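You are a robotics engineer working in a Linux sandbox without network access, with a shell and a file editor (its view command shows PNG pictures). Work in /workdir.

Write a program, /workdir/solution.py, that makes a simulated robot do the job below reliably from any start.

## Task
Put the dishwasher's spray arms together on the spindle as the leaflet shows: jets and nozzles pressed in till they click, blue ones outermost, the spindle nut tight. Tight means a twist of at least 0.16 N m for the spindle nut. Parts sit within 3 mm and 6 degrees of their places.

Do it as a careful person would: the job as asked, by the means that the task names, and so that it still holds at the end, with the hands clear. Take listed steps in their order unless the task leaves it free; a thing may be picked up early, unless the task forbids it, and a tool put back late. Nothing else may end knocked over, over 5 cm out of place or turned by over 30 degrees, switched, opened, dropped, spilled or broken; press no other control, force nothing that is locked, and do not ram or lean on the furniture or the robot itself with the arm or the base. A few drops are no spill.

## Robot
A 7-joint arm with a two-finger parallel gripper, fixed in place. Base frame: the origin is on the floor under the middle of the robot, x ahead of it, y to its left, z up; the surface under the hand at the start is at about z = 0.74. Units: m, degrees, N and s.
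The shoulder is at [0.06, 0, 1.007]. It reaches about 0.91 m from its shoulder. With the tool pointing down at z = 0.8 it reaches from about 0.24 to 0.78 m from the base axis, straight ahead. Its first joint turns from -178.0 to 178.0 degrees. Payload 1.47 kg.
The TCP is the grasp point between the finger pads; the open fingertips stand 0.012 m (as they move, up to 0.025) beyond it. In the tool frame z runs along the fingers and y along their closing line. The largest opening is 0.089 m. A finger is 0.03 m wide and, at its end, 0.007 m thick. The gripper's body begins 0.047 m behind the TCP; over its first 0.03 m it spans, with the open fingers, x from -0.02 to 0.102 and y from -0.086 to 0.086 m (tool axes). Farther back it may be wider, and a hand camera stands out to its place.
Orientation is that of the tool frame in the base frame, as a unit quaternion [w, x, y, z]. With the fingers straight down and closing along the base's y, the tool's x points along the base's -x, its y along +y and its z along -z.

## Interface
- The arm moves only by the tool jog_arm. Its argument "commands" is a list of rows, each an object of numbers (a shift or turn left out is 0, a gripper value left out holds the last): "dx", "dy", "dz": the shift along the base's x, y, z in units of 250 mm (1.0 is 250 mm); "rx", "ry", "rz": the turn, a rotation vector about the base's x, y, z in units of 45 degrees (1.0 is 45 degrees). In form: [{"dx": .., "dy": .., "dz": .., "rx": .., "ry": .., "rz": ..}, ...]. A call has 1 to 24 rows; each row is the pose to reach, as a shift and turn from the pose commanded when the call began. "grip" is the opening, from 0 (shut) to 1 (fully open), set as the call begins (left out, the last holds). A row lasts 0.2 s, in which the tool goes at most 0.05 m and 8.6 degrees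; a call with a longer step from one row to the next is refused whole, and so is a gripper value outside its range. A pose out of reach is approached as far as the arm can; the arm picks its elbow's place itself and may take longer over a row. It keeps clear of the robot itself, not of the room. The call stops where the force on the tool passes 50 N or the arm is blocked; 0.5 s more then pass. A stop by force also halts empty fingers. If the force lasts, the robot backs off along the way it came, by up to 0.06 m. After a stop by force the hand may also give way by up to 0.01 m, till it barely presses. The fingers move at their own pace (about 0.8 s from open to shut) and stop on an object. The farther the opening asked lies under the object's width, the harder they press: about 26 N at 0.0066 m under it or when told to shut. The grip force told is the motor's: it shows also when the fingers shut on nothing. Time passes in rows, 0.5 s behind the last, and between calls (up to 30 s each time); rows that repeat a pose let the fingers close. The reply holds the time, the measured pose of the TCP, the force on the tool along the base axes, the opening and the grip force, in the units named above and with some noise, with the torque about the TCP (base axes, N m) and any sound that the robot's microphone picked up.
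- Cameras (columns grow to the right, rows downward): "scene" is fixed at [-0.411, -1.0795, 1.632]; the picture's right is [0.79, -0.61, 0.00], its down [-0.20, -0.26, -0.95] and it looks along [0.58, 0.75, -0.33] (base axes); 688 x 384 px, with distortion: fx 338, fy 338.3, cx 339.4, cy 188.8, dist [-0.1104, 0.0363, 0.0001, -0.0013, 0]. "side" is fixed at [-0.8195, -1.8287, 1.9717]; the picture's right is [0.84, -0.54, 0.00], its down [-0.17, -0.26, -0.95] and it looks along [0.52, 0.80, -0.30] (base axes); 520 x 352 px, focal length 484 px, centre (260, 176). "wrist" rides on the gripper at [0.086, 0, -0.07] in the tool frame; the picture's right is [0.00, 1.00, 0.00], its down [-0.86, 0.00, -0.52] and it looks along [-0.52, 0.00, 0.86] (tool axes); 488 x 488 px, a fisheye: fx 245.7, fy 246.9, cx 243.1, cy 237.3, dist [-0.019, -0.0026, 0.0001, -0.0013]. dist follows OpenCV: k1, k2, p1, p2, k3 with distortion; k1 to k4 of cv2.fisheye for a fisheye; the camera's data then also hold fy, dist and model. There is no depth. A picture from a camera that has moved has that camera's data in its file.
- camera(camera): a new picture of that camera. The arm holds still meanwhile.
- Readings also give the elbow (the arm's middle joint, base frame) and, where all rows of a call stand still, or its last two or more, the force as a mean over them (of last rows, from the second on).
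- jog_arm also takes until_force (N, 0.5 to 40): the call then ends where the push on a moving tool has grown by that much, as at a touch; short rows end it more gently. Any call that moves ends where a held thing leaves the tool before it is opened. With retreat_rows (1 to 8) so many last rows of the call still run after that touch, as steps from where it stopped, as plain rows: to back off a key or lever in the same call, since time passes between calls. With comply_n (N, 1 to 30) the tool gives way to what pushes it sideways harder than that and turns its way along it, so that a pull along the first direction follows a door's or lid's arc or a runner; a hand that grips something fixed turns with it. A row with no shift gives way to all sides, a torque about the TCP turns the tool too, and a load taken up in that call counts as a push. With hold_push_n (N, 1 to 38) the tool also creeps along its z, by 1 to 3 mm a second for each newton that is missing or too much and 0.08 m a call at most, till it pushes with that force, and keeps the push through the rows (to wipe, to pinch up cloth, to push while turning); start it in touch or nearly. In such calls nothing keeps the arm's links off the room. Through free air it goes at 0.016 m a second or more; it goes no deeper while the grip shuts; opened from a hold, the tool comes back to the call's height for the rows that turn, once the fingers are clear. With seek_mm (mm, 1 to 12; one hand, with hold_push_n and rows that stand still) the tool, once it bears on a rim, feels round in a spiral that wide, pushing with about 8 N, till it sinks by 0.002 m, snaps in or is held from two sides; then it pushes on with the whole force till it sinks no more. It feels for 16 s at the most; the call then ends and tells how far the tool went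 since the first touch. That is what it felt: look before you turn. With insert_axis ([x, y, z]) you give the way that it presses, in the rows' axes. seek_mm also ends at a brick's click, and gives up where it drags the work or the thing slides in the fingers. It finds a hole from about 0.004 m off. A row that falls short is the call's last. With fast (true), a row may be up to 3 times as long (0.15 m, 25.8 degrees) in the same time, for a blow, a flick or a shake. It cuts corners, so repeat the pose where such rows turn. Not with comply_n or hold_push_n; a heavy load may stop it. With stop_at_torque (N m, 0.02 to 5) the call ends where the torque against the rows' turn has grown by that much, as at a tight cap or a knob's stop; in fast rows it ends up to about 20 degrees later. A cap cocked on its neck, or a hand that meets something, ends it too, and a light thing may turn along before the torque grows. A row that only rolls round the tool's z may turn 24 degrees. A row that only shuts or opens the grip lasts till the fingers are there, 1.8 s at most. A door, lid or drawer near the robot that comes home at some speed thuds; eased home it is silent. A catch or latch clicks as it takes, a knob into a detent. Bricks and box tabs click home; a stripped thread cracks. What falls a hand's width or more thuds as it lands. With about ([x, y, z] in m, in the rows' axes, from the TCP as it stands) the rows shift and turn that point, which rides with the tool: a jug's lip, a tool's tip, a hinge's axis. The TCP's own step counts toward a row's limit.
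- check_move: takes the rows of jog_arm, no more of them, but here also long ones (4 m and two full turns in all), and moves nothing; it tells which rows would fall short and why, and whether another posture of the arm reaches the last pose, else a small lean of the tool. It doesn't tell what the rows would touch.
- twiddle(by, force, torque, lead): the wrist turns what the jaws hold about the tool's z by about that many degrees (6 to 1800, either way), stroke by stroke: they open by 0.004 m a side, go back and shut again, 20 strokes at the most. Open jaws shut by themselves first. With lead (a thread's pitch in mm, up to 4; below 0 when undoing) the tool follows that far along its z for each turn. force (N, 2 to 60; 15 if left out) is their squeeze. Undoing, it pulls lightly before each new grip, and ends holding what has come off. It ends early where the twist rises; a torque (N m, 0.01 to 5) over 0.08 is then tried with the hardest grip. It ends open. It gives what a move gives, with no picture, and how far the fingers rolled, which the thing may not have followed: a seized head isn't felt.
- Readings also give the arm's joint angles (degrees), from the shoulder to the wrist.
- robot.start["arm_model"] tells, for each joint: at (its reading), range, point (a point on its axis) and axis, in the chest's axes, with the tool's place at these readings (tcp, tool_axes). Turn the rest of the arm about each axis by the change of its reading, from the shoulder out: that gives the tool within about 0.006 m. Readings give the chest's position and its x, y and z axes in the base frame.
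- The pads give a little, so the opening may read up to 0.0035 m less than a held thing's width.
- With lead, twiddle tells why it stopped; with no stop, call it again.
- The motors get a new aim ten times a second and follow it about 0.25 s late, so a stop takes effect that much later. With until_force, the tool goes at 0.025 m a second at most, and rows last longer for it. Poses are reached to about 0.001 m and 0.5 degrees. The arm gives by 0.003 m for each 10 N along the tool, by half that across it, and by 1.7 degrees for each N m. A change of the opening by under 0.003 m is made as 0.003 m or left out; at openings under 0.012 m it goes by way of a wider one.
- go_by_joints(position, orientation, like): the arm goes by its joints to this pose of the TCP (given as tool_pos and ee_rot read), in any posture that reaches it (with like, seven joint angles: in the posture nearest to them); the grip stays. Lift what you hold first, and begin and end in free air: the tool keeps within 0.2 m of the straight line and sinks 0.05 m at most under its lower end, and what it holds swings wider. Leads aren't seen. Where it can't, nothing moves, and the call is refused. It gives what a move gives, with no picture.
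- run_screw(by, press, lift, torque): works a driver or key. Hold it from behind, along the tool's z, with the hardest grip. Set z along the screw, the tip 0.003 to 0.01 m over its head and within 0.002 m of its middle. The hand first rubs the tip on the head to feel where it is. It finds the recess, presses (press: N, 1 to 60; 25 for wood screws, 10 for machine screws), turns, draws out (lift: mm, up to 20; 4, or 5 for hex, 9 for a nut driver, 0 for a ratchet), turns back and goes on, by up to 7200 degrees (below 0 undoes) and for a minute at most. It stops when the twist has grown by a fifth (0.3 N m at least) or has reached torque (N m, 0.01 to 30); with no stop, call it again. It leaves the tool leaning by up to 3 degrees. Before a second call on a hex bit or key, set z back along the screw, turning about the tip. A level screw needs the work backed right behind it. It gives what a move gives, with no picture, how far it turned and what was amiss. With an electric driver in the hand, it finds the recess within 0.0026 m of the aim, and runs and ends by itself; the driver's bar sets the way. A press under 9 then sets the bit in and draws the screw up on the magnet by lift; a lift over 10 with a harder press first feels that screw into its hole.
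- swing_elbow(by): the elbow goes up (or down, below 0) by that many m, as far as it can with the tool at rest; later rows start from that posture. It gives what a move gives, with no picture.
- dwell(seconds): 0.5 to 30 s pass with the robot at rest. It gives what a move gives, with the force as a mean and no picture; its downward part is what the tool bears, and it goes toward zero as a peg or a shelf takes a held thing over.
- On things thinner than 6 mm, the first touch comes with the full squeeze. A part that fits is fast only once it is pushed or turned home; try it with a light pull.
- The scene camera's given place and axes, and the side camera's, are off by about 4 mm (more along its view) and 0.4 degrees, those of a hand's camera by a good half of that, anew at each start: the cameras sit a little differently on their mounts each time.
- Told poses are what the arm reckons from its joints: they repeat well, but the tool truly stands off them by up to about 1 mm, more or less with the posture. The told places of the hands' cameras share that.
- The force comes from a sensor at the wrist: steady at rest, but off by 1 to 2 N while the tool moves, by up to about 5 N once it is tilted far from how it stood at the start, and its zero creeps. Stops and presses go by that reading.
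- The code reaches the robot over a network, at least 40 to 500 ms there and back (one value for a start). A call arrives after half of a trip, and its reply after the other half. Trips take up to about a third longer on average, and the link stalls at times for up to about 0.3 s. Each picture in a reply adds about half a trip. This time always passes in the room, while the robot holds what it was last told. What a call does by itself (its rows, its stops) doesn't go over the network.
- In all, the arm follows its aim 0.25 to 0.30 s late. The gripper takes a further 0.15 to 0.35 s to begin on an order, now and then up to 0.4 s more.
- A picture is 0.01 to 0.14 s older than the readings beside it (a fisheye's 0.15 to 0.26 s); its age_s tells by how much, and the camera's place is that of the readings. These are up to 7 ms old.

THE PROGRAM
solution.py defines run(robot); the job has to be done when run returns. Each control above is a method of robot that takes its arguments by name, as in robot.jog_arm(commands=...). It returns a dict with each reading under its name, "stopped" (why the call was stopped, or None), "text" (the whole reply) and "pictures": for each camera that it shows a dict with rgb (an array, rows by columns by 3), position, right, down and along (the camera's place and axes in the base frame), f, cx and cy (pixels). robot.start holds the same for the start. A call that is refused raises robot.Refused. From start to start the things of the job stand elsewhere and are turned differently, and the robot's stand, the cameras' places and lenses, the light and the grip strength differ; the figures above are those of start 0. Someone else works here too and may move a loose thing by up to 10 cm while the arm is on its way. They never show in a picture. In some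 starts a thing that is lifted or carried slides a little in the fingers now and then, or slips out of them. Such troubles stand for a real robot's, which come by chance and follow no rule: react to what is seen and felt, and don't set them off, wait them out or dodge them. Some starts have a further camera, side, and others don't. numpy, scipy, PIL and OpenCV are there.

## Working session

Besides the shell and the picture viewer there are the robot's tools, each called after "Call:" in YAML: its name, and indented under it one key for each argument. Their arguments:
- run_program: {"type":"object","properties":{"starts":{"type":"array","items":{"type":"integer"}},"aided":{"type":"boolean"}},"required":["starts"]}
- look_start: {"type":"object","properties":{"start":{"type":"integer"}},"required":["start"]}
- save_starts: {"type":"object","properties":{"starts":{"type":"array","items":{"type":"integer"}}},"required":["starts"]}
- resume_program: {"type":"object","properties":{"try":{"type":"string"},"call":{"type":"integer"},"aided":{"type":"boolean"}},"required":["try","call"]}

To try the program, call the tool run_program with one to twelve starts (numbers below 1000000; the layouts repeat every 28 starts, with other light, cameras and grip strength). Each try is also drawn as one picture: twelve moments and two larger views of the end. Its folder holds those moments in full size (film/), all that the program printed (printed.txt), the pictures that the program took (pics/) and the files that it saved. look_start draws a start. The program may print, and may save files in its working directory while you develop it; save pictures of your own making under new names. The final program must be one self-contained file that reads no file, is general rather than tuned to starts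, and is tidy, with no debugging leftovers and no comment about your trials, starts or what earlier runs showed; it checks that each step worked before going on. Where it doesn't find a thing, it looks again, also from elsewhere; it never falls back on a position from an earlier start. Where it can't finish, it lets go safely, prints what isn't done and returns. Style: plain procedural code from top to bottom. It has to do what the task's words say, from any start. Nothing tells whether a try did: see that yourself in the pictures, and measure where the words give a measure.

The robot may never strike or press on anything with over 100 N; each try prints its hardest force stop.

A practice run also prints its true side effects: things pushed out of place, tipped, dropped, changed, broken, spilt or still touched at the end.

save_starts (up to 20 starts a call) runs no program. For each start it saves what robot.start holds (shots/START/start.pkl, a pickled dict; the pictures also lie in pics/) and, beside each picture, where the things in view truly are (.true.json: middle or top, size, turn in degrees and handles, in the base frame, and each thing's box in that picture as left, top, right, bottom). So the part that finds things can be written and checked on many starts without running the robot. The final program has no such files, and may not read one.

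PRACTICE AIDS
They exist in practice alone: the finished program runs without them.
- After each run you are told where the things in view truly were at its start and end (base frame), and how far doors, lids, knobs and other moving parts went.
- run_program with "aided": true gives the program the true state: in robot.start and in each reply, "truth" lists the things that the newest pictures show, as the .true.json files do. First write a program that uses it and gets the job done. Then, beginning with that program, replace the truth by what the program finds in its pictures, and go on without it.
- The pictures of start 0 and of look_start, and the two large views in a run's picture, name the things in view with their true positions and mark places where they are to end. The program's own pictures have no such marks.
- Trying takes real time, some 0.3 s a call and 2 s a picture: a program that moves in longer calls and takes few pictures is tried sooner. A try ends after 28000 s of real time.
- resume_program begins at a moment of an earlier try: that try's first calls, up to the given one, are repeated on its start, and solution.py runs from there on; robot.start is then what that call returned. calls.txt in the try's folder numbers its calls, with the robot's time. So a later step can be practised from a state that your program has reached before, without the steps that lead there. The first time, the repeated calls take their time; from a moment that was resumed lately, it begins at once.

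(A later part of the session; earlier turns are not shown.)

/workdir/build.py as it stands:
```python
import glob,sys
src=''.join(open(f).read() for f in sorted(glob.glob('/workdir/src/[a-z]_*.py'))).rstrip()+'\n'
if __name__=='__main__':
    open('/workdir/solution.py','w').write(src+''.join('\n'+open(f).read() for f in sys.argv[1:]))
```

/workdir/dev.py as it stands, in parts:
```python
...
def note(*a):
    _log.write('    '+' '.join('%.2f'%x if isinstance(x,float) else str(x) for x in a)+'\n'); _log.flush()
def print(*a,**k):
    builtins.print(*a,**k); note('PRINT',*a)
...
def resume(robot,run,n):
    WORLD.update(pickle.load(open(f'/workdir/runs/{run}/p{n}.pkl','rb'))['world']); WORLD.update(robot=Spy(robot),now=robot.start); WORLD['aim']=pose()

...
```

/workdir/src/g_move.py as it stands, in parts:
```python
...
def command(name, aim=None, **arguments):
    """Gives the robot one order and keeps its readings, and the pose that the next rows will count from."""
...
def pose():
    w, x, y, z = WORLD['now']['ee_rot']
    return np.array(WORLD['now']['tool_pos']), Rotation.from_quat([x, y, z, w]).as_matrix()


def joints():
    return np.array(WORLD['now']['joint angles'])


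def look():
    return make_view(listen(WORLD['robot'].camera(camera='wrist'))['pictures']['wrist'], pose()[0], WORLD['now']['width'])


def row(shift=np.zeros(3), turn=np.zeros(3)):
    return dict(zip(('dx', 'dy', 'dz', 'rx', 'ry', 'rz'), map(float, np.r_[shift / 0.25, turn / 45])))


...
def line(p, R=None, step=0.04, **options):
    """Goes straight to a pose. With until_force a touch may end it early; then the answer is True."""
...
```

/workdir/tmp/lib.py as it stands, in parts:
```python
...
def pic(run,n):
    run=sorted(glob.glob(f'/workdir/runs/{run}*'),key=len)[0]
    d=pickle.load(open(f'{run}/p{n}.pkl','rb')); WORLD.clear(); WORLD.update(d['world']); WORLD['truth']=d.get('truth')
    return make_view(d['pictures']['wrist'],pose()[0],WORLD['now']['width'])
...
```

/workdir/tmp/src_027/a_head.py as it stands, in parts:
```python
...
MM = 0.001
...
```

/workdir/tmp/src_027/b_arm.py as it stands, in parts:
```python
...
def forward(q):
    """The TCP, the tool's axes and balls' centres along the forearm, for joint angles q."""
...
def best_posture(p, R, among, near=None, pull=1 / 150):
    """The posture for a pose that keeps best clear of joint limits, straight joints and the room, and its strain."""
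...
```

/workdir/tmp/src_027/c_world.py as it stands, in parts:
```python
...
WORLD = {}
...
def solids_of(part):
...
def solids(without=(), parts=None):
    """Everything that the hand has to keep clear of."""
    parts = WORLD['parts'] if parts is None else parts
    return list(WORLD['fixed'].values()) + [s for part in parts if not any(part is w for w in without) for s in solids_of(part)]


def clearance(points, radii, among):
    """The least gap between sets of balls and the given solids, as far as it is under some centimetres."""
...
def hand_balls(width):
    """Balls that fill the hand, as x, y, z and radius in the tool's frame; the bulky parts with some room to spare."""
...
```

```bash
cd /workdir; cat src/j_job.py | head -330
```

```text
# ---------------------------------------------------------------- taking and laying down

STACK = {'ring': 35, 'wide arm': 45, 'spacer': 69, 'narrow arm': 93, 'nut': 119}
HEADINGS = {'wide arm': 90, 'narrow arm': 60}


def loose_parts(kind=None):
    return [part for part in WORLD['parts'] if not part.get('mounted') and kind in (None, part['kind'])]


def level_frame(part):
    """A frame on the part's middle that only turns about the vertical, as far as the part's shape shows that turn."""
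    axis = part['R'][:, 0] if part['kind'] in ARMS else part['R'][:, 2] if is_lying(part) else X
    return np.r_[middle_of(part)[:2], 0], rot(2, heading(axis))


def follow(grasp, before, part):
    """The grasp, shifted and turned as the part has been found to be."""
    (a, A), (b, B) = level_frame(before), level_frame(part)
    return dict(grasp, p=b + B @ A.T @ (grasp['p'] - a), R=B @ A.T @ grasp['R'])


def look_again(part, view):
    """Brings a part and the small ones around it up to date; one that has gone calls for a new survey."""
    if part['kind'] in ARMS:
        freedoms = resting_freedoms(part['kind'], part['R'])
        part['p'], part['R'], support = fit(part['kind'], part['p'], part['R'], [view], freedoms, (6, 4, 3, 2, 1.5))
        note('arm again', support)
        if support < 0.5:
            forget(part)
    refresh(view, middle_of(part), 0.06)
    if not any(part is other for other in WORLD['parts']):
        raise Trouble(f"the {part['kind']} is no longer where it was")


def take(part, grasp):
    """Picks a part up. If it does not lie as was thought, that is noted and the answer is False."""
    note('TAKE', part['kind'], middle_of(part) / MM, 'axis', part['R'][:, 2], 'tool', grasp['R'][:, 2], 'total', grasp['total'], grasp['skew'])
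    if abs(WORLD['now']['width'] - grasp['open']) > 0.002:
        grip(grasp['open'])
    travel(grasp['p'] + HOVER * Z, grasp['R'], grasp['q'])
    before, above = dict(part), look()
    look_again(part, above)
    if norm(middle_of(part) - middle_of(before)) > 0.005 or angle_between(part['R'][:, 2], before['R'][:, 2]) > 15:
        note('changed', middle_of(part) / MM, part['R'][:, 2])
        return False
    grasp, others = follow(grasp, before, part), [s for s in solids([part]) if s is not WORLD['fixed']['table']]
    if hand_gap(grasp['p'] + np.linspace(0, HOVER, 7)[:, None] * Z, grasp['R'], hand_balls(grasp['open']), others).min() < -0.0003:
        note('no room')
        return False
    line(grasp['p'] + 0.035 * Z, grasp['R'])
    touched = line(grasp['p'], grasp['R'], step=0.005, until_force=5)
    if pose()[0][2] > grasp['p'][2] + 0.003:
        WORLD['failed'].append((grasp['p'], grasp['R']))
        raise Trouble(f"the hand met something on its way down to the {part['kind']}")
    before, beside = dict(part), look()
    beside['clear'] = beside['open']
    freedoms = resting_freedoms(part['kind'], part['R']) + shifts(MM, Z)
    support = fit(part['kind'], part['p'], part['R'], [beside], freedoms)[2]
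    p, R, _ = fit(part['kind'], part['p'], part['R'], [above, beside], freedoms)
    note('beside', support, (p - part['p']) / MM, angle_between(part['R'][:, 2], R[:, 2]))
    if support > 0.35 and norm((p - part['p'])[:2]) < 0.003:
        part.update(p=p, R=R)
        grasp = follow(grasp, before, part)
        if not touched and norm(grasp['p'] - WORLD['aim'][0]) > 0.7 * MM:
            line(grasp['p'], grasp['R'])
        if (0.012 if grasp['skew'] else grasp['width'] - 0.004) < grip(0) < grasp['width'] + 0.003:
            forget(part)
            WORLD['held'] = dict(gripped(part, *pose()), width=WORLD['now']['width'])
            line(WORLD['aim'][0] + 0.03 * Z)
            return True
        grip(grasp['open'])
    WORLD['failed'].append((grasp['p'], grasp['R']))
    line(pose()[0] + HOVER * Z)
    look_again(part, look())
    return False


def held_pose():
    p, R = pose()
    return p + R @ WORLD['held']['p'], R @ WORLD['held']['R']


def let_go(play=0.008):
    WORLD['held'] = None
    grip(WORLD['now']['width'] + play)


def seat_on_spindle(kind):
    return dict(p=WORLD['spindle'] + STACK[kind] * MM * Z, R=rot(2, HEADINGS.get(kind, 0)), rise=(142 - STACK[kind]) * MM,
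                sag=0, tilt=EYE3, beside=[])


def seat_in_arm(arm, hole):
    """A hole in a mounted arm that lies level. Under a push there the arm tips on its hub, so that the hole sags and tilts outward."""
    sizes, outward = ARMS[arm['kind']], arm['R'][:, 0] * np.sign(hole[0])
    raised = arm['slope'] * hole[0] + abs(arm['slope']) * sizes['hub'] * MM
    return dict(p=arm['p'] + arm['R'] @ hole, R=arm['R'], raised=raised, rise=0.025 + max(raised, 0), outward=outward,
                sag=sizes['tips'] * (abs(hole[0]) - sizes['hub'] * MM), tilt=swing(Z, Z + sizes['tips'] * outward),
                beside=[WORLD['fixed']['table']] + [solid for other in mounted_arms() if other is not arm for solid in solids_of(other)])


def arms_to_come(kind):
    """The solids of the arms, with their jets, that go on the spindle before a part of this kind has its turn."""
    earlier = list(COUNTS)[:list(COUNTS).index(kind)]
    return [solid for arm in ARMS if arm in earlier and not mounted_part(arm)
            for solid in solids_of(dict(seat_on_spindle(arm), kind=arm, filled=holes_of(arm)))]


def ways_to_lay(held):
    """Poses of the tool that lay a held part on free table in front of the spindle, the nearest first."""
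    kind, axis, down = held['kind'], held['R'][:, 2], held['down']
    if kind in PLUGS and abs(axis @ down) > 0.5:
        down = unit(Z - axis * axis[2] + 1e-3 * X)
    elif kind not in PLUGS and abs(axis[2]) > 0.5:
        down = axis * np.sign(axis[2])
    if down[2] < 0.6:
        down = 0.6 * Z + 0.8 * unit(down * [1, 1, 0])
    (x, y, _), (here, facing) = WORLD['spindle'], pose()
    spots = level_grid((0.38, y - 0.36), (x - 0.06, y + 0.37), 0.02, TABLE).reshape(-1, 3)
    others, body, ways = [s for s in solids() if s is not WORLD['fixed']['table']], part_balls(held), []
    for yaw in range(0, 360, 30):
        R = tool(yaw) @ swing(down, Z)
        lowest = (np.vstack([hull_of_part(held), fingertips(held['width'])]) @ R.T)[:, 2].min()
        places = spots - R @ middle_of(held) * [1, 1, 0] - lowest * Z
        room = hand_gap(places, R, body, others)
        cost = (norm(places - here) / 0.2 + norm(turn_of(R @ facing.T)) / 120 + (0.05 - room) / 0.015
                + np.maximum(np.abs(norm(spots[:, :2]) - 0.52) - 0.08, 0) / 0.04 + np.maximum(spots[:, 0] - x + 0.14, 0) / 0.04)
        ways += [(c, p, R) for c, p, gap in zip(cost, places, room) if gap > 0.012]
    return sorted(ways, key=lambda way: way[0])


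def lay_down():
    """Lays the held part where the hand can get at it later on."""
    held, among = WORLD['held'], solids()
    later, balls = among + arms_to_come(held['kind']), np.vstack([hand_balls(held['width'] + 0.014), part_balls(held)])
    above = [solid for solid in later if solid is not WORLD['fixed']['table']]
    for _, p, R in ways_to_lay(held)[:400]:
        if hand_gap(p + np.linspace(0, 0.1, 6)[:, None] * Z, R, balls, above).min() < 0.008:
            continue
        if any(norm(p - spot) < 0.05 for spot in WORLD['taken']):
            continue
        q, strain = strain_at(p, R, among, 0.035, joints())
        laid = dict(held, p=p + R @ held['p'], R=R @ held['R'])
        if strain < 4 and plan(laid, later):
            break
    else:
        raise Trouble(f"there is no free place for the {held['kind']}")
    travel(p + 0.035 * Z, R, q)
    view = look()
    measure_held(view)
    refresh(view, middle_of(laid), 0.05)
    if hand_gap(p, R, balls, [s for part in loose_parts() for s in solids_of(part)]) > 0.002:
        line(p - 0.002 * Z, R, step=0.004, until_force=5)
    if pose()[0][2] > p[2] + (0.006 if len(WORLD['taken']) < 2 else 0.02):
        WORLD['taken'].append(p)
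        raise Trouble('something has been put in the way')
    WORLD['taken'] = []
    p, R = held_pose()
    let_go(0.012)
    WORLD['parts'].append(dict(kind=held['kind'], p=p, R=R, merit=0))
    line(pose()[0] + 0.04 * Z)


def turn_arm(arm, headings):
    """Takes a mounted arm by one end and turns it on the spindle, to the first of these headings that the hand can manage."""
    axle, width, end = np.r_[arm['p'][:2], 0], girth(arm['kind']), (ARMS[arm['kind']]['reach'] - 20) * MM
    among, ways = solids([arm]), []
    for to in headings:
        by = wrapped(2 * (to - heading(arm['R'][:, 0]))) / 2
        sweep = rot(2, np.linspace(0, by, int(abs(by) / 8) + 2))
        for x, yaw, pitch in itertools.product((0.08, -0.08, 0.11, -0.11, end, -end), (0, 180), (0, 25, -10)):
            R = tool(heading(arm['R'][:, 0]) + yaw, pitch)
            p = arm['p'] + arm['R'] @ [x, 0, 0.008 + min(arm['slope'] * x, 0)] - R[:, 2] * tip_of(width)
            path, facings = axle + sweep @ (p - axle), sweep @ R
            if min(hand_gap(path + z * Z, facings, hand_balls(width + 0.016), among).min() for z in (0, 0.02, 0.04)) > 0.003:
                q, strain = strain_at(p, R, among, 0.04, joints())
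                final, last = best_posture(path[-1], facings[-1], among, q, 1 / 10)
                if q is not None and last < STRAIN and norm(final - q) < 30 + 1.5 * abs(by):
                    ways.append((max(strain, last) + abs(pitch) / 20 - 10 * abs(x), path, facings, q))
        if ways:
            break
    else:
        raise Trouble(f"the hand cannot turn the {arm['kind']}")
    _, path, facings, q = min(ways, key=lambda way: way[0])
    grip(width + 0.016)
    travel(path[0] + 0.04 * Z, facings[0], q)
    if line(path[0], step=0.005, until_force=5) or abs(grip(0) - width) > 0.003:
        raise Trouble(f"the {arm['kind']} could not be taken")
    for p, R in zip(path[1:], facings[1:]):
        line(p, R)
    arm['R'] = sweep[-1] @ arm['R']
    grip(width + 0.016)
    line(path[-1] + 0.04 * Z)
    look_at_arms()


def any_grasp(part, among):
    """A grasp that will do to lay a part elsewhere: if need be askew, or with the arm near its limits."""
    for limit, skew in itertools.product((STRAIN, 1.8 * STRAIN), (False, True)[:1 + is_lying(part)]):
        grasp = plan(part, among, skew=skew, limit=limit)
        if grasp:
            return grasp
    return None


def move_aside(part):
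    """Lays a part elsewhere; if the hand cannot get at it, what is in the way is moved or turned first. False if nothing helps."""
    grasp, arms = any_grasp(part, solids([part])), mounted_arms()
    if not grasp and arms and any_grasp(part, solids([part, *arms])):
        bearing = heading(middle_of(part) - WORLD['spindle'])
        look_at_arms()
        for arm in arms:
            if abs(wrapped(2 * (heading(arm['R'][:, 0]) - bearing))) < 100:
                turn_arm(arm, bearing + np.array([90, 60, -60, 45, -45]))
        grasp = any_grasp(part, solids([part]))
    if not grasp:
        gaps = [(clearance(middle_of(part)[None], 0, solids_of(other)), other) for other in loose_parts() if other is not part]
        near = [other for gap, other in sorted(gaps, key=lambda pair: pair[0]) if gap < 0.05]
        for part in sorted(near, key=lambda other: not any_grasp(part, solids([part, other]))):
            grasp = any_grasp(part, solids([part]))
            if grasp:
                break
        else:
            return False
    if take(part, grasp):
        lay_down()
    return True


def square_arms():
    """Turns the mounted arms to the headings that the leaflet shows."""
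    for arm in mounted_arms():
        if abs(wrapped(2 * (heading(arm['R'][:, 0]) - HEADINGS[arm['kind']]))) > 2 * 3:
            turn_arm(arm, [HEADINGS[arm['kind']]])


def clear_the_way():
    """Lays aside the parts that the arms would put out of reach once they are on the spindle."""
    for _ in range(20):
        for part in loose_parts():
            if part['kind'] != 'wide arm' and not part.get('handy'):
                grasp = plan(part, solids([part]) + arms_to_come(part['kind']))
                part['handy'] = bool(grasp) and (grasp['total'] < 3 or grasp['total'] < plan(part, solids([part]))['total'] + 1.5)
                if not part['handy'] and move_aside(part):
                    break
                part['handy'] = True
        else:
            return


def fetch(kind, seat):
    """Takes a part of this kind in a grasp that suits its seat; one that lies badly is first laid elsewhere."""
    for _ in range(6):
        parts = sorted(loose_parts(kind), key=lambda part: abs(norm(part['p'][:2]) - 0.52))
        if not parts:
            raise Trouble(f'no {kind} is to be seen')
        for part in parts:
            grasp = plan_direct(part, seat, solids([part]))
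            if grasp:
                break
        if not grasp:
            if not any(map(move_aside, parts)):
                WORLD['failed'] = []
                raise Trouble(f'the hand cannot get at the {kind}')
            square_arms()
        elif take(part, grasp):
            return
    raise Trouble(f'no {kind} could be taken')


# ---------------------------------------------------------------- putting parts in place

def measure_held(view):
    """Measures how the held part sits in the fingers: as before, slid by its weight or by a push, or swung between the pads."""
    held = WORLD['held']
    kind, p, R = held['kind'], held['p'], held['R']
    seen = dict(view, eye=WORLD['eye'], axes=WORLD['axes'], clear=view['open'])
    ray, square = unit(middle_of(held) - WORLD['eye']), shifts(0.4 * MM, Y) + turns(1, X, Z)
    tries = [fit(kind, p, R, [seen], shifts(MM, np.cross(ray, Y)) + shifts(0.2 * MM, ray) + turns(1, Y) + square)]
    for way, slides in ((-Z @ view['R'], (0, 3, 6, 9)), (held['down'], (3, 6, 9)), (R[:, 2], (3, 6, 9, 12))):
        way = unit(way * [1, 0, 1])
        freedoms = shifts(2 * MM, way) + shifts(0.5 * MM, np.cross(way, Y)) + turns(3, Y) + square
        tries += [fit(kind, p + slide * MM * way, R, [seen], freedoms) for slide in slides]
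    for turn in rot(1, (12, -12, 24, -24, 36, -36, 50, -50)) if kind in PLUGS else ():
        freedoms = shifts(1.5 * MM, np.cross(ray, Y)) + shifts(0.5 * MM, ray) + turns(5, Y) + square
        tries.append(fit(kind, p + 0.006 * (R - turn @ R)[:, 2], turn @ R, [seen], freedoms))
    p, R, support = max(tries, key=lambda t: t[2] - (t is not tries[0]) * (0.1 + norm(t[0] - held['p']) / 0.04))
    note('held', held['kind'], np.array([t[2] for t in tries]), (p - held['p']) / MM, turn_of(R @ held['R'].T), 'at', p / MM, R[:, 2] * 100)
    sure = support > (0.45 if kind in PLUGS else 0.33)
    if sure:
        held['p'], held['R'] = p, R
    note(check_held())
    return sure


def hover(held, seat):
    """Brings a held part, or a face of the fingers, over a seat. False if the hand has no room there."""
    ways = deliveries(held, seat, solids(), -0.0005, 1.5 * STRAIN)
    if ways:
        _, R, q = min(ways, key=lambda way: way[0] + norm(way[2] - joints()) / 150)
        travel(*hand_for(held, seat['p'] + seat['rise'] * Z, R), q)
    return bool(ways)


def carry(seat):
    """Brings the held part over its seat, and returns a picture from there that shows it as it was thought to be."""
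    held = WORLD['held']
    for _ in range(3):
        if not hover(held, seat):
            raise Trouble(f"the {held['kind']} cannot be brought to its place in this grasp")
        before, view = dict(held), look()
        if measure_held(view) and norm(held['p'] - before['p']) < 0.003 and angle_between(held['R'][:, 2], before['R'][:, 2]) < 4:
            return view
    raise Trouble(f"the {held['kind']} has shifted in the fingers")


def aimed(held, p, axis=Z):
    """The tool's pose that puts a held part at p with its axis along the given one, by the least turn."""
    R = WORLD['aim'][1] @ held['R']
    return hand_for(held, p, swing(R[:, 2], axis) @ R)


def height_over(p):
    return held_pose()[0][2] - p[2]


def lower(by, force, step=0.003):
    """Goes down till something bears with this force."""
    return line(WORLD['aim'][0] - by * Z, step=step, until_force=force)
```

```bash
cd /workdir; cat src/j_job.py | tail -n +331
```

```text
def thread_on(kind):
    """Lowers a ring, an arm or a sleeve down the spindle till it bears on its seat."""
    seat = seat_on_spindle(kind)
    fetch(kind, seat)
    carry(seat)
    line(*aimed(WORLD['held'], seat['p'] + (seat['rise'] - 0.008) * Z))
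    for _ in range(4):
        lower(height_over(seat['p']) + 0.008, 7, 0.005)
        note('seated', (held_pose()[0] - seat['p']) / MM)
        if height_over(seat['p']) < 0.012:
            turn = wrapped(2 * (heading(held_pose()[1][:, 0]) - heading(seat['R'][:, 0]))) / 2
            WORLD['parts'].append(dict(kind=kind, p=seat['p'], R=rot(2, turn) @ seat['R'], mounted=True, slope=0, filled=[], standing=[]))
            let_go(0.012)
            line(pose()[0] + 0.03 * Z)
            return
        seek(6, 4)
    raise Trouble(f'the {kind} sticks on the spindle')


def standing_proud(kind, arm, hole, views):
    """How far a jet or a nozzle stands proud of its hole; None if there is none."""
    seat, tilt = seat_in_arm(arm, hole), arm['R'] @ rot(1, -np.degrees(arm['slope']))
    base = seat['p'] + seat['raised'] * Z + hole[2] * (tilt[:, 2] - Z)
    PROFILES['head'], RIMS['head'] = PROFILES[kind][3:], RIMS[kind]
    freedoms = shifts(0.7 * MM, X, Y) + shifts(1.5 * MM, Z) + turns(2, X, Y)
    p, _, support = max((fit('head', base + h * MM * Z, tilt, close_views(views, base, 2), freedoms) for h in (0, 2.5, 5, 7.5)), key=lambda t: t[2])
    note('proud', kind, support, (p - base) / MM)
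    return p[2] - base[2] if support > 0.4 else None


def push_home(kind, arm, hole):
    """Presses a jet or a nozzle that stands in its hole with the shut fingers, with their ends or their side."""
    top = PROFILES[kind][-1][1] * MM
    faces = [dict(kind=kind, p=(tip_of(0) + top) * Z, R=rot(0, 180)), dict(kind=kind, p=np.array([-0.0145 - top, 0, tip_of(0) - 0.01]), R=rot(1, 90))]
    grip(0)
    for force in (22, 29, 36):
        seat = seat_in_arm(arm, hole)
        face = next((face for face in faces[::FACE()] if hover(face, dict(seat, rise=seat['rise'] + 0.01))), None)
        if not face:
            raise Trouble(f'the hand has no room to press the {kind}')
        measure_arm(arm, [look()])
        seat = seat_in_arm(arm, hole)
        line(*aimed(face, seat['p'] + (seat['rise'] - 0.013) * Z + MM * seat['outward'], seat['tilt'] @ Z))
        lower(0.045, force, 0.002)
        line(pose()[0] + (seat['sag'] + 0.008) * Z, step=0.004)
        line(pose()[0] + 0.025 * Z)
        if WORLD['clicked']:
            return
    proud = standing_proud(kind, arm, hole, look_at_arms())
    if proud is None:
        arm['standing'] = []
    if proud is None or proud > 0.002:
        raise Trouble(f'the {kind} does not click')


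def tip_from(arm, hole):
    """By a new picture, the way from a hole to the tip of the jet or nozzle that presses on the arm, and the camera's ray there."""
    view = look()
    if not measure_held(view):
        raise Trouble(f"the {WORLD['held']['kind']} has shifted in the fingers")
    p, R = arm_pose(arm, [view], [np.sign(hole[0]) * np.degrees(ARMS[arm['kind']]['tips'])])
    at, turn = held_pose()
    tip = at - 0.010 * turn[:, 2]
    note('tip', (tip - p - R @ hole) @ R * [np.sign(hole[0]), np.sign(hole[0]), 1] / MM, 'axis', turn[:, 2] @ R * 57.3)
    return tip - p - R @ hole, tip - view['eye']


def is_in(miss):
    return miss[2] < -0.003 and norm(miss[:2]) < 0.0035


def enter(arm, hole, attempt):
    """Brings the held jet or nozzle into its hole; True once it is in.

    A tip that meets the rim of a hole kicks a light arm aside. So a nozzle, and a jet that has missed, is set down on the
    hub's side of the hole, where its push steadies the arm, and is slid outward from there.
    """
    held, seat = WORLD['held'], seat_in_arm(arm, hole)
    axis, short = seat['tilt'] @ Z, 0.004 if attempt or held['kind'] == 'nozzle' else 0
    spot = seat['p'] - short * seat['outward'] + 0.010 * axis
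    line(*aimed(held, spot + (seat['rise'] - 0.019) * Z, axis))
    lower(seat['rise'] + seat['sag'], 5 if short else 8)
    note('high', height_over(seat['p'] - seat['sag'] * Z) / MM)
    if WORLD['clicked'] or (not short and 0 < height_over(seat['p'] - seat['sag'] * Z) < 0.0055):
        return True
    miss, ray = tip_from(arm, hole)
    if is_in(miss):
        return True
    error = ray * (miss @ axis) / (ray @ axis)
    if norm(error) > 0.006:
        return False
    held['p'], miss = held['p'] - error @ pose()[1], miss - error
    inward, aside = -miss @ seat['outward'], norm(np.cross(miss, seat['outward']))
    note('deck', inward / MM, aside / MM)
    if inward > 0.012 or aside > max(0.6 * inward, MM):
        return False
    slide(0.3 * MM * seat['outward'] - miss, 4)
    lower(0.012, 5, 0.002)
    if WORLD['clicked'] or is_in(tip_from(arm, hole)[0]):
        return True
    if attempt:
        seek(8, 3)
    return bool(attempt) and (WORLD['clicked'] or is_in(tip_from(arm, hole)[0]))


def set_in(kind, arm, hole):
    """Fetches a jet or a nozzle, sets it into its hole and pushes as hard as the fingers hold it."""
    fetch(kind, seat_in_arm(arm, hole))
    held = WORLD['held']
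    for attempt in range(5):
        measure_arm(arm, [carry(seat_in_arm(arm, hole))])
        seat = seat_in_arm(arm, hole)
        if enter(arm, hole, attempt):
            break
        line(pose()[0] + (seat['rise'] - height_over(seat['p'])) * Z, step=0.006)
    else:
        raise Trouble(f'the {kind} does not find its hole')
    WORLD['held'], arm['standing'] = None, [hole]
    if not WORLD['clicked']:
        lower(0.03, PUSH(), 0.002)
    askew = wrapped(2 * (heading(arm['R'][:, 0]) - HEADINGS[arm['kind']])) / 2
    if abs(askew) < 3:
        arm.update(p=seat_on_spindle(arm['kind'])['p'], R=rot(2, -askew) @ arm['R'])
    line(*aimed(held, seat_in_arm(arm, hole)['p']), step=0.005)
    let_go()
    line(WORLD['aim'][0] + 0.03 * Z)


def press_in(kind, arm, hole):
    """Puts a jet or a nozzle into its hole, or goes on with one that stands there, till it has clicked."""
    missing = WORLD['failures'] and len(loose_parts(kind)) < WORLD['todo'].count(kind)
    if missing and standing_proud(kind, arm, hole, look_at_arms()) is not None:
        arm['standing'] = [hole]
    if not WORLD['clicked'] and not arm['standing']:
        set_in(kind, arm, hole)
    if not WORLD['clicked']:
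        push_home(kind, arm, hole)
    arm.update(filled=arm['filled'] + [hole], standing=[])


def nut_height():
    """How high the nut stands on the spindle, by a picture taken between the open fingers; None if it does not show."""
    view, guess = look(), pose()[0][2] - TABLE - tip_of(girth('nut')) - 0.002
    freedoms = shifts(0.5 * MM, X, Y) + shifts(2 * MM, Z) + turns(1, X, Y)
    p, _, support = max((fit('nut', WORLD['spindle'] + (guess + h * MM) * Z, EYE3, [view], freedoms) for h in (0, 3, -3, 6, -6)), key=lambda t: t[2])
    note('nut height', support, (p - WORLD['spindle']) / MM)
    return p[2] - TABLE if support > 0.35 else None


def start_nut():
    """Sets the nut on the spindle's thread."""
    seat = seat_on_spindle('nut')
    fetch('nut', seat)
    carry(seat)
    line(*aimed(WORLD['held'], seat['p'] + 0.011 * Z))
    for _ in range(3):
        lower(height_over(seat['p']) + 0.005, 4, 0.002)
        note('nut', (held_pose()[0] - seat['p']) / MM)
        if height_over(seat['p']) < 0.0035:
            WORLD['parts'].append(dict(kind='nut', p=seat['p'], R=EYE3, mounted=True, grasp=pose()))
            WORLD['held'] = None
            return
        seek(5, 3)
    raise Trouble('the nut does not go onto the spindle')


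def screw_on():
    """Turns the nut down the spindle's thread till it is tight; where it binds or does not catch, it is turned back first."""
    if not mounted_part('nut'):
        start_nut()
    else:
        p, R = mounted_part('nut')['grasp']
        grip(girth('nut') + 0.014)
        travel(p + 0.04 * Z, R)
        line(p - 0.003 * Z, step=0.004, until_force=4)
    before = np.inf
    for _ in range(8):
        tight = 'twist' in (command('twiddle', by=1260, lead=1.25, torque=0.28)['stopped'] or '')
        if WORLD['now']['width'] < girth('nut'):
            forget(mounted_part('nut'))
            raise Trouble('the nut has come off the spindle')
        height = nut_height()
        show('nut')
        if tight and (height is None or height < 0.1145):
            line(pose()[0] + 0.04 * Z)
            return
        if tight or (height is not None and height > max(before - MM, 0.116)):
            command('twiddle', by=-270, lead=-1.25)
            grip(0)
            lower(0.006, 4, 0.002)
        before = height or before
    raise Trouble('the nut does not get tight')


# ---------------------------------------------------------------- the job

def steps():
    """The leaflet's steps, each as the part's kind and, for a jet or a nozzle, its arm and hole."""
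    wide, narrow = holes_of('wide arm'), holes_of('narrow arm')
    return ([('ring', None, None), ('wide arm', None, None)]
            + [('grey jet', 'wide arm', hole) for hole in wide[:4]] + [('blue jet', 'wide arm', hole) for hole in wide[4:]]
            + [('spacer', None, None), ('narrow arm', None, None)]
            + [('nozzle', 'narrow arm', hole) for hole in narrow] + [('nut', None, None)])


def do_step(kind, arm, hole):
    if kind != 'nut' and mounted_part(kind):
        return
    if kind == 'wide arm':
        clear_the_way()
    if kind in ('spacer', 'nut') and WORLD['failures'] < 2 and not mounted_part(kind):
        look_at_arms()
        square_arms()
    if kind == 'nut':
        screw_on()
    elif arm:
        press_in(kind, mounted_part(arm), hole)
    else:
        thread_on(kind)


def free_hand():
    """After a step has gone wrong: lets go of what is fixed, takes the hand up, and lays down what it still carries."""
    command('dwell', seconds=1)
    if WORLD['held'] and (WORLD['clicked'] or WORLD['now']['width'] < WORLD['held']['width'] - 0.004):
        WORLD['held'] = None
    if not WORLD['held'] and WORLD['now']['grip_force'] > 5 and WORLD['now']['width'] > 0.004:
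        let_go()
    if pose()[0][2] < TABLE + 0.17:
        line(pose()[0] + 0.03 * Z, step=0.01)
    doubt_arms()
    if WORLD['held']:
        lay_down()


def take_stock(again):
    """Looks over the whole work place, and finds the parts that are still to be put in."""
    if 'spindle' not in WORLD:
        first_look()
    if mounted_arms():
        look_at_arms()
    survey(scan(again))
    note(overview())


def inspect():
    """Looks at the finished arms from above, and tells of any jet or nozzle that does not show in its place."""
    views = look_at_arms()
    for kind, arm, hole in steps():
        proud = standing_proud(kind, mounted_part(arm), hole, views) if arm else 0
        if proud is None or proud > 0.003:
            print(f'a {kind} in the {arm} has clicked, but does not show in its place')


def withdraw():
    """Ends with the hand empty and well above the table."""
    try:
        free_hand()
    except Trouble:
        if WORLD['held']:
            lower(pose()[0][2] - TABLE, 5, 0.005)
            let_go(0.012)
    travel(*camera_over(0.5, 0, 1.12, 15))


def run(robot):
    WORLD.update(robot=robot, now=robot.start, eye=CAMERA_AT, axes=CAMERA_AXES, parts=[], held=None, failed=[], taken=[], clicked=False,
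                 failures=0, todo=[step[0] for step in steps()], fixed={'table': block((0.65, 0, TABLE - 0.1), (0.42, 1.5, 0.1))})
    WORLD['aim'] = pose()
    todo, known = steps(), False
    while todo and WORLD['failures'] < 8:
        try:
            if WORLD['failures']:
                free_hand()
            if not known:
                take_stock(max(WORLD['failures'] - 1, 0))
                known = True
            note('STEP', todo[0])
            do_step(*todo[0])
            todo.pop(0)
            WORLD.update(failures=0, clicked=False, todo=[step[0] for step in todo])
        except Trouble as trouble:
            print(f'{todo[0][0]}: {trouble}')
            WORLD['failures'] += 1
            known = False
    try:
        if todo:
            print('not done:', ', '.join(WORLD['todo']))
            withdraw()
        else:
            inspect()
    except Trouble as trouble:
        print(trouble)
```

```bash
cd /workdir; cat tmp/lib.py; cat tmp/m2.py; cat tmp/f.sh tmp/lg.sh; cat tmp/t57.py; ls runs/028_start23 | head -50; grep -n "TAKE\|PRINT" runs/028_start23/log.txt | cut -c1-220 | head -40
```

```text
import sys,pickle,glob,time; sys.path.insert(0,'/workdir')
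import build
exec(build.src)
np.set_printoptions(precision=2,suppress=True,linewidth=200)
def note(*a): print('   ',*['%.2f'%x if isinstance(x,float) else x for x in a])
def pic(run,n):
    run=sorted(glob.glob(f'/workdir/runs/{run}*'),key=len)[0]
    d=pickle.load(open(f'{run}/p{n}.pkl','rb')); WORLD.clear(); WORLD.update(d['world']); WORLD['truth']=d.get('truth')
    return make_view(d['pictures']['wrist'],pose()[0],WORLD['now']['width'])
_NAMES={'ring':'bearing ring','spacer':'spacer sleeve','nut':'spindle nut','grey jet':'grey wash jet','blue jet':'blue drive jet','nozzle':'brass rinse nozzle','wide arm':'wide wash arm','narrow arm':'narrow rinse arm'}
def check_held():
    h=WORLD['held']; p,R=held_pose(); c=middle_of(dict(h,p=p,R=R))+(R[:,2]*ARMS[h['kind']]['top']/2*MM if h['kind'] in ARMS else 0)
    T=[t for t in WORLD['truth'] or [] if t['name']==_NAMES[h['kind']]]
    if not T: return 'no truth'
    t=min(T,key=lambda t:norm(c-t['centre'])); return f"true-est (tool) {np.round((t['centre']-c)@pose()[1]/MM,1)} tilt true {t['tilt']} est {angle_between(R[:,2],Z):.1f}"
import sys,glob,pickle,cv2,numpy as np
run=sorted(glob.glob(f'/workdir/runs/{sys.argv[1]}*'),key=len)[0]; x,y,s=map(int,sys.argv[2].split(',')); out=int(sys.argv[3]); cols=int(sys.argv[4]); ims=[]
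for n in sys.argv[5:]:
    im=pickle.load(open(f'{run}/p{n}.pkl','rb'))['pictures']['wrist']['rgb']
    im=cv2.resize(np.ascontiguousarray(im[y:y+s,x:x+s,::-1]),(out,out),interpolation=cv2.INTER_CUBIC); cv2.putText(im,n,(5,18),0,0.6,(0,0,255),2); ims.append(im)
while len(ims)%cols: ims.append(ims[0]*0)
cv2.imwrite('/workdir/tmp/a.png',np.vstack([np.hstack(ims[r:r+cols]) for r in range(0,len(ims),cols)]))
sed 's/stopped in row \([0-9]*\): touch.*\(heard.*\)/touch \1 \2/; s/stopped in row \([0-9]*\): touch.*/touch \1/; s/line<press_in<run//; s/until_force/uf/' | cut -c1-${1:-150}
#!/bin/bash
# usage: lg.sh RUN from to [width]
awk -v a=$2 -v b=$3 '/^[0-9]+ /{n=$1+0} n>=a&&n<=b' /workdir/runs/$1/log.txt | sed 's/stopped in row \([0-9]*\): touch.*/touch \1/; s/until_force/uf/' | cut -c1-${4:-170}
exec(open('/workdir/tmp/lib.py').read())
WORLD.update(pickle.load(open('tmp/w23.pkl','rb')))
part=min(loose_parts(),key=lambda p:norm(middle_of(p)[:2]-(0.865,0.187))); among=solids([part]); others=[s for s in among if s is not WORLD['fixed']['table']]
mid=middle_of(part)
for pitch in (45,50,56,62,68):
  out=[]
  for yaw in (-15,-22.5,-30,-37.5,-45,-51):
    span=(hull_of_part(part)-mid)@rot(2,yaw)[:,1]; spot=mid+rot(2,yaw)[:,1]*(span.max()+span.min())/2; width=np.ptp(span)
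    R=tool(yaw,pitch); best=None
    for inset in (3,5):
        p=spot-R@[(inset-15)*MM,0,tip_of(width)]; lowest=(p+fingertips(width+0.004)@R.T)[:,2].min(); depth=(lowest-TABLE-0.001)/-R[2,2]
        if depth>0.0025:
            p=p+R[:,2]*min(depth,0.022); st=max(best_posture(p+z*Z,R,among)[1] for z in (0,HOVER))
            gap=min(hand_gap(p+z*Z,R,hand_balls(width+0.007),others) for z in np.arange(0,0.061,0.005))
            tb=hand_gap(p,R,hand_balls(width)[-14:],[WORLD['fixed']['table']])
            best=f'{yaw}: st {st:.0f} gap {gap/MM:.1f} tb {tb/MM:.0f} d {depth/MM:.0f} i{inset}'
    out.append(str(best))
  print(pitch,' | '.join(out))
calls.txt
film
film.png
log.txt
p10.pkl
p106.pkl
p119.pkl
p12.pkl
p122.pkl
p130.pkl
p14.pkl
p142.pkl
p145.pkl
p153.pkl
p16.pkl
p168.pkl
p171.pkl
p178.pkl
p18.pkl
p188.pkl
p191.pkl
p20.pkl
p200.pkl
p204.pkl
p217.pkl
p22.pkl
p220.pkl
p228.pkl
p240.pkl
p244.pkl
p247.pkl
p25.pkl
p253.pkl
p262.pkl
p265.pkl
p271.pkl
p28.pkl
p281.pkl
p284.pkl
p289.pkl
p292.pkl
p296.pkl
p3.pkl
p305.pkl
p308.pkl
p315.pkl
p318.pkl
p323.pkl
p333.pkl
p336.pkl
47:    TAKE ring [ 646.89 -309.04  744.93] axis [0. 0. 1.] tool [ 0.62  0.   -0.79] total 3.89 False
75:    TAKE nozzle [865.44 186.22 747.67] axis [ 0.66 -0.75 -0.01] tool [ 0.79 -0.46 -0.41] total 5.59 True
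83:    PRINT wide arm: the hand met something on its way down to the nozzle
121:    TAKE wide arm [433.49 106.25 739.98] axis [0. 0. 1.] tool [-0.42 -0.02 -0.91] total 2.06 False
149:    TAKE grey jet [431.24 164.49 748.97] axis [-0.38 -0.92 -0.01] tool [-0. -0. -1.] total 2.95 False
179:    TAKE grey jet [ 594.21 -112.75  748.83] axis [ 0.03 -1.    0.  ] tool [ 0.21  0.01 -0.98] total 10.86 False
209:    TAKE grey jet [542.45 307.34 748.91] axis [ 0.36  0.93 -0.01] tool [ 0.  0. -1.] total 2.28 False
239:    TAKE grey jet [690.09 298.42 749.21] axis [-0.99 -0.13  0.01] tool [ 0.09  0.01 -1.  ] total 2.83 False
271:    TAKE blue jet [592.27 346.29 748.89] axis [0.99 0.1  0.  ] tool [ 0.  0. -1.] total 2.39 False
309:    TAKE blue jet [753.85 126.17 748.88] axis [-0.48 -0.87 -0.01] tool [-0. -0. -1.] total 2.45 False
349:    TAKE spacer [ 608.48 -248.65  751.68] axis [0. 0. 1.] tool [ 0.  0. -1.] total 0.05 False
372:    TAKE narrow arm [ 745.54 -103.99  740.16] axis [0. 0. 1.] tool [-0.  0. -1.] total 0.01 False
400:    TAKE nozzle [452.6  212.12 747.46] axis [ 0.98  0.18 -0.01] tool [ 0.  0. -1.] total 2.49 False
440:    TAKE nozzle [707.7  356.15 747.46] axis [-0.41  0.91 -0.  ] tool [ 0.1   0.04 -0.99] total 4.65 False
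484:    TAKE nozzle [594.51  29.4  747.57] axis [0.45 0.89 0.01] tool [-0.  0. -1.] total 0.92 False
504:    TAKE nozzle [500.8   26.81 747.21] axis [ 0.5   0.87 -0.  ] tool [ 0.  0. -1.] total 0.71 False
579:    PRINT nozzle: the hand cannot get at the nozzle
609:    TAKE nozzle [866.2  186.27 747.49] axis [ 0.66 -0.75 -0.02] tool [ 0.79 -0.46 -0.41] total 5.85 True
617:    PRINT nozzle: the hand met something on its way down to the nozzle
650:    PRINT nozzle: the hand cannot get at the nozzle
679:    TAKE nozzle [865.63 186.82 747.64] axis [ 0.67 -0.74 -0.  ] tool [ 0.79 -0.46 -0.41] total 5.19 True
687:    PRINT nozzle: the hand met something on its way down to the nozzle
720:    PRINT nozzle: the hand cannot get at the nozzle
749:    TAKE nozzle [865.89 186.47 747.62] axis [ 0.66 -0.75 -0.02] tool [ 0.79 -0.46 -0.41] total 5.45 True
757:    PRINT nozzle: the hand met something on its way down to the nozzle
790:    PRINT nozzle: the hand cannot get at the nozzle
819:    TAKE nozzle [866.   186.31 747.46] axis [ 0.66 -0.75 -0.01] tool [ 0.79 -0.46 -0.41] total 5.84 True
827:    PRINT nozzle: the hand met something on its way down to the nozzle
828:    PRINT not done: nozzle, nut
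```

```bash
cd /workdir; sed -n 70,90p runs/028_start23/log.txt | cut -c1-260; ls runs/028_start23/film | head -20; grep -n "" runs/028_start23/calls.txt | sed -n 44,52p | cut -c1-400
```

```text
40 66s line<lower<thread_on {'until_force': 7} [648.9 -55.2 806.3] e[-0.3  0.   7.2] F[-0.3, -2.1, 3.0] w34.8 stopped in row 23: touch; the commanded pose now lies on the row's line, as far along as the tool got 
    seated [-0.32 -0.   -1.12]
41 68s grip<let_go<thread_on  [648.9 -55.1 806.2] e[ 0.   0.1 -0.1] F[-0.1, -2.1, 2.5] w46.6  
42 68s line<thread_on<run  [648.9 -54.8 836.1] e[ 0.   0.3 -0.1] F[-0.2, -2.0, 2.4] w46.6  
    STEP ('wide arm', None, None)
    TAKE nozzle [865.44 186.22 747.67] axis [ 0.66 -0.75 -0.01] tool [ 0.79 -0.46 -0.41] total 5.59 True
43 78s grip<take<move_aside  [648.9 -54.8 836. ] e[ 0.   0.3 -0.2] F[-0.2, -2.0, 2.3] w24.8  
44 81s line<travel<take  [648.9 -54.8 940.5] e[ 0.  -0.   0.5] F[-0.1, -2.3, 2.2] w24.8  
45 86s by_joints<travel<take  [851.5 192.7 999.7] e[-0.1  0.4 -0.3] F[-0.2, 0.4, 2.3] w24.8   q[ 34.  52. -21.  60. -58.  42.  92.]
46 88s line<travel<take  [851.7 192.7 824.7] e[ 0.1  0.4 -0.6] F[-0.1, 0.4, 2.4] w24.8  
47 PIC look<take<move_aside cpu 27
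48 89s line<take<move_aside  [851.6 192.1 800.3] e[ 0.3  0.1 -0. ] F[-0.1, 0.5, 2.5] w24.8  
49 92s line<take<move_aside {'until_force': 5} [851.3 192.  772.2] e[-0.  -0.   6.9] F[-0.3, 0.4, 2.7] w24.8 stopped in row 8: touch; the commanded pose now lies on the row's line, as far along as the tool got 
    PRINT wide arm: the hand met something on its way down to the nozzle
50 93s free_hand<run<run {'seconds': 1} [851.3 192.2 772.3] e F[-0.1, 0.3, 2.8] w24.8  
51 95s line<free_hand<run  [851.  192.1 802.5] e[-0.3 -0.1  0.2] F[-0.2, 0.6, 2.2] w24.8  
52 96s grip<scan<take_stock  [851.7 191.8 802.5] e[ 0.4 -0.4  0.2] F[0.1, 0.7, 2.0] w88.8  
53 99s line<travel<scan  [ 851.9  191.4 1000.6] e[ 0.2 -0.4  0.6] F[0.2, 0.5, 2.3] w88.8  
54 102s by_joints<travel<scan  [ 615.4 -353.3  940.4] e[-0.   0.  -0.3] F[-0.1, -0.1, 0.5] w88.8   q[-32.  29.  -4.  86.  13.  53. -42.]
55 PIC look<scan<take_stock cpu 28
56 104s line<scan<take_stock  [ 614.9 -132.7  940.6] e[-0.5  0.6 -0.1] F[0.0, 0.0, 0.5] w88.8  
00_0s.png
01_48s.png
02_78s.png
03_118s.png
04_179s.png
05_253s.png
06_315s.png
07_433s.png
08_536s.png
09_737s.png
10_861s.png
11_993s.png
44:44 80.9 s jog_arm
45:45 85.8 s go_by_joints
46:46 87.7 s jog_arm
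47:47 87.7 s camera
48:48 89.3 s jog_arm
49:49 91.6 s jog_arm
50:50 93.2 s dwell
51:51 94.8 s jog_arm
52:52 96.5 s jog_arm
```

View /workdir/runs/028_start23/film.png

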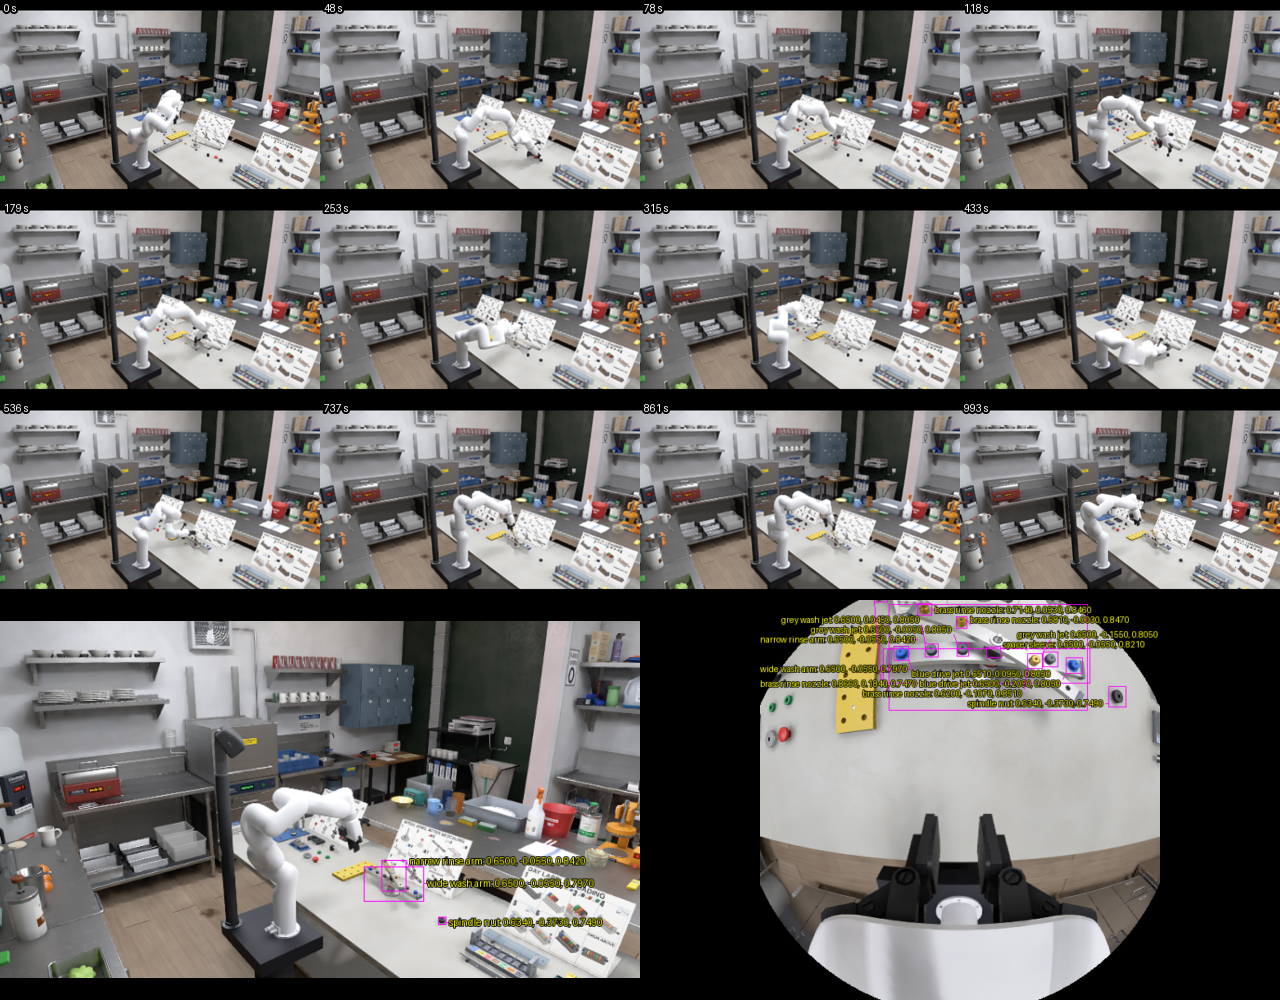

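```bash
cd /workdir; cat > tmp/t58.py <<'E'
exec(open('/workdir/tmp/lib.py').read())
v=pic('028_start23',47)
p,R=pose(); p=np.array([851.3,192,772.2])*MM
print(R, WORLD['now']['joint angles'])
b=hand_balls(0.0248); pts=p+b[:,:3]@R.T
names=list(WORLD['fixed'].items())+[(q['kind'],s) for q in WORLD['parts'] for s in solids_of(q)]
for n,s in names:
    g=np.array([clearance(pts[i][None],b[i,3],[s]) for i in range(len(b))])
    if g.min()<0.03: print(n,g.min()/MM,b[g.argmin()]/MM, s[0]/MM)
q=best_posture(p,R,solids(),joints(),1)[0]; print(q, forward(q)[2]/MM)
for t in WORLD['truth']: print(t['name'],t['centre'],t.get('size'),t['yaw'])
E
python3 tmp/t58.py; python3 tmp/m2.py 028_start23 0,0,488 900 1 47
```

```text
[[ 0.35 -0.5   0.79]
 [-0.21 -0.87 -0.46]
 [ 0.91 -0.   -0.41]] [34.7, 69.4, -25.7, 56.8, -62.6, 35.8, 109.8]
table 8.034738768261024 [-15.    18.9   24.39   0.5 ] [650.   0. 640.]
rack 18.61661811067008 [  0.  25. -93.  36.] [650.2  211.35 747.56]
leaflet 4.783231896676746 [ 6.5  19.4  10.89  6.5 ] [892.26 -53.47 868.72]
leaflet stand 19.397360203896124 [15.   18.9  24.39  0.5 ] [933.16 -53.43 845.58]
nozzle 5.784475178121487 [-12.5  -15.9   16.89   3.5 ] [858.45 194.26 747.75]
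nozzle 5.7565219243021195 [-12.5  -15.9   16.89   3.5 ] [861.73 190.48 747.71]
nozzle 2.7751427531154578 [-15.   -12.9   24.39   0.5 ] [868.06 183.2  747.64]
nozzle 6.868169475431555 [-15.    12.9   24.39   0.5 ] [872.32 178.29 747.59]
[ 32.02  75.9  -21.91  51.29 -67.47  37.46 114.  ] [[ 632.49  238.56  901.19]
 [ 606.15  230.34  859.49]
 [ 658.82  246.77  942.9 ]
 [ 575.21  226.79  939.68]
 [ 517.94  215.01  978.16]
 [ 460.66  203.24 1016.65]
 [ 391.03  171.79 1023.9 ]
 [ 321.4   140.34 1031.15]]
bearing ring [0.651, -0.055, 0.78] [0.036, 0.036, 0.01] -109.0
wide wash arm [0.433, 0.105, 0.752] [0.36, 0.038, 0.024] 3.0
spacer sleeve [0.607, -0.251, 0.752] [0.024, 0.024, 0.024] 14.0
narrow rinse arm [0.745, -0.106, 0.749] [0.31, 0.026, 0.018] 103.0
brass rinse nozzle [0.866, 0.184, 0.747] [0.015, 0.015, 0.023] 67.0
spindle nut [0.634, -0.373, 0.749] [0.032, 0.032, 0.018] -138.0
spray arm leaflet [0.914, -0.055, 0.873] [0.42, 0.193, 0.265] -90.0
```

View /workdir/tmp/a.png

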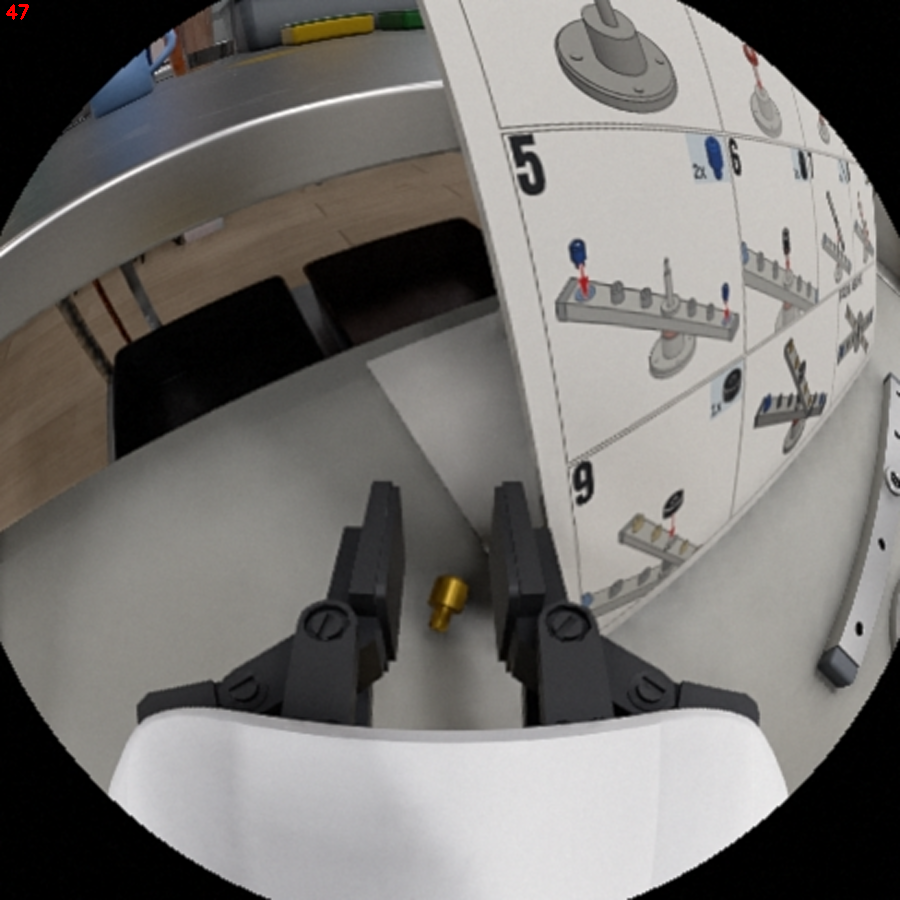

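```bash
cd /workdir; cat > exp.py <<'E'

def run(robot):
    note('cwd')
    resume(robot,'028_start23',47)
    def rd(tag):
        r=command('dwell',seconds=1); print(tag,np.array(r['tool_pos'])*1e3,r['wrist_force'],r['moment'],r['text'].split('\n')[-1][:200])
    rd('free')
    p,R=pose()
    line(np.array([0.8513,0.192,0.777]),R,step=0.004); rd('777')
    for z in (0.774,0.773,0.772,0.771,0.770,0.769):
        command('jog_arm',(np.array([0.8513,0.192,z]),R),commands=[row(np.array([0.8513,0.192,z])-WORLD['aim'][0])]*3)
        r=WORLD['now']; print(z,np.array(r['tool_pos'])*1e3,r['wrist_force'],r['moment'])
        if r['wrist_force'][2]>12: break
    look()
    line(pose()[0]+0.03*Z)
E
python3 build.py dev.py exp.py
```

```text
(no output)
```

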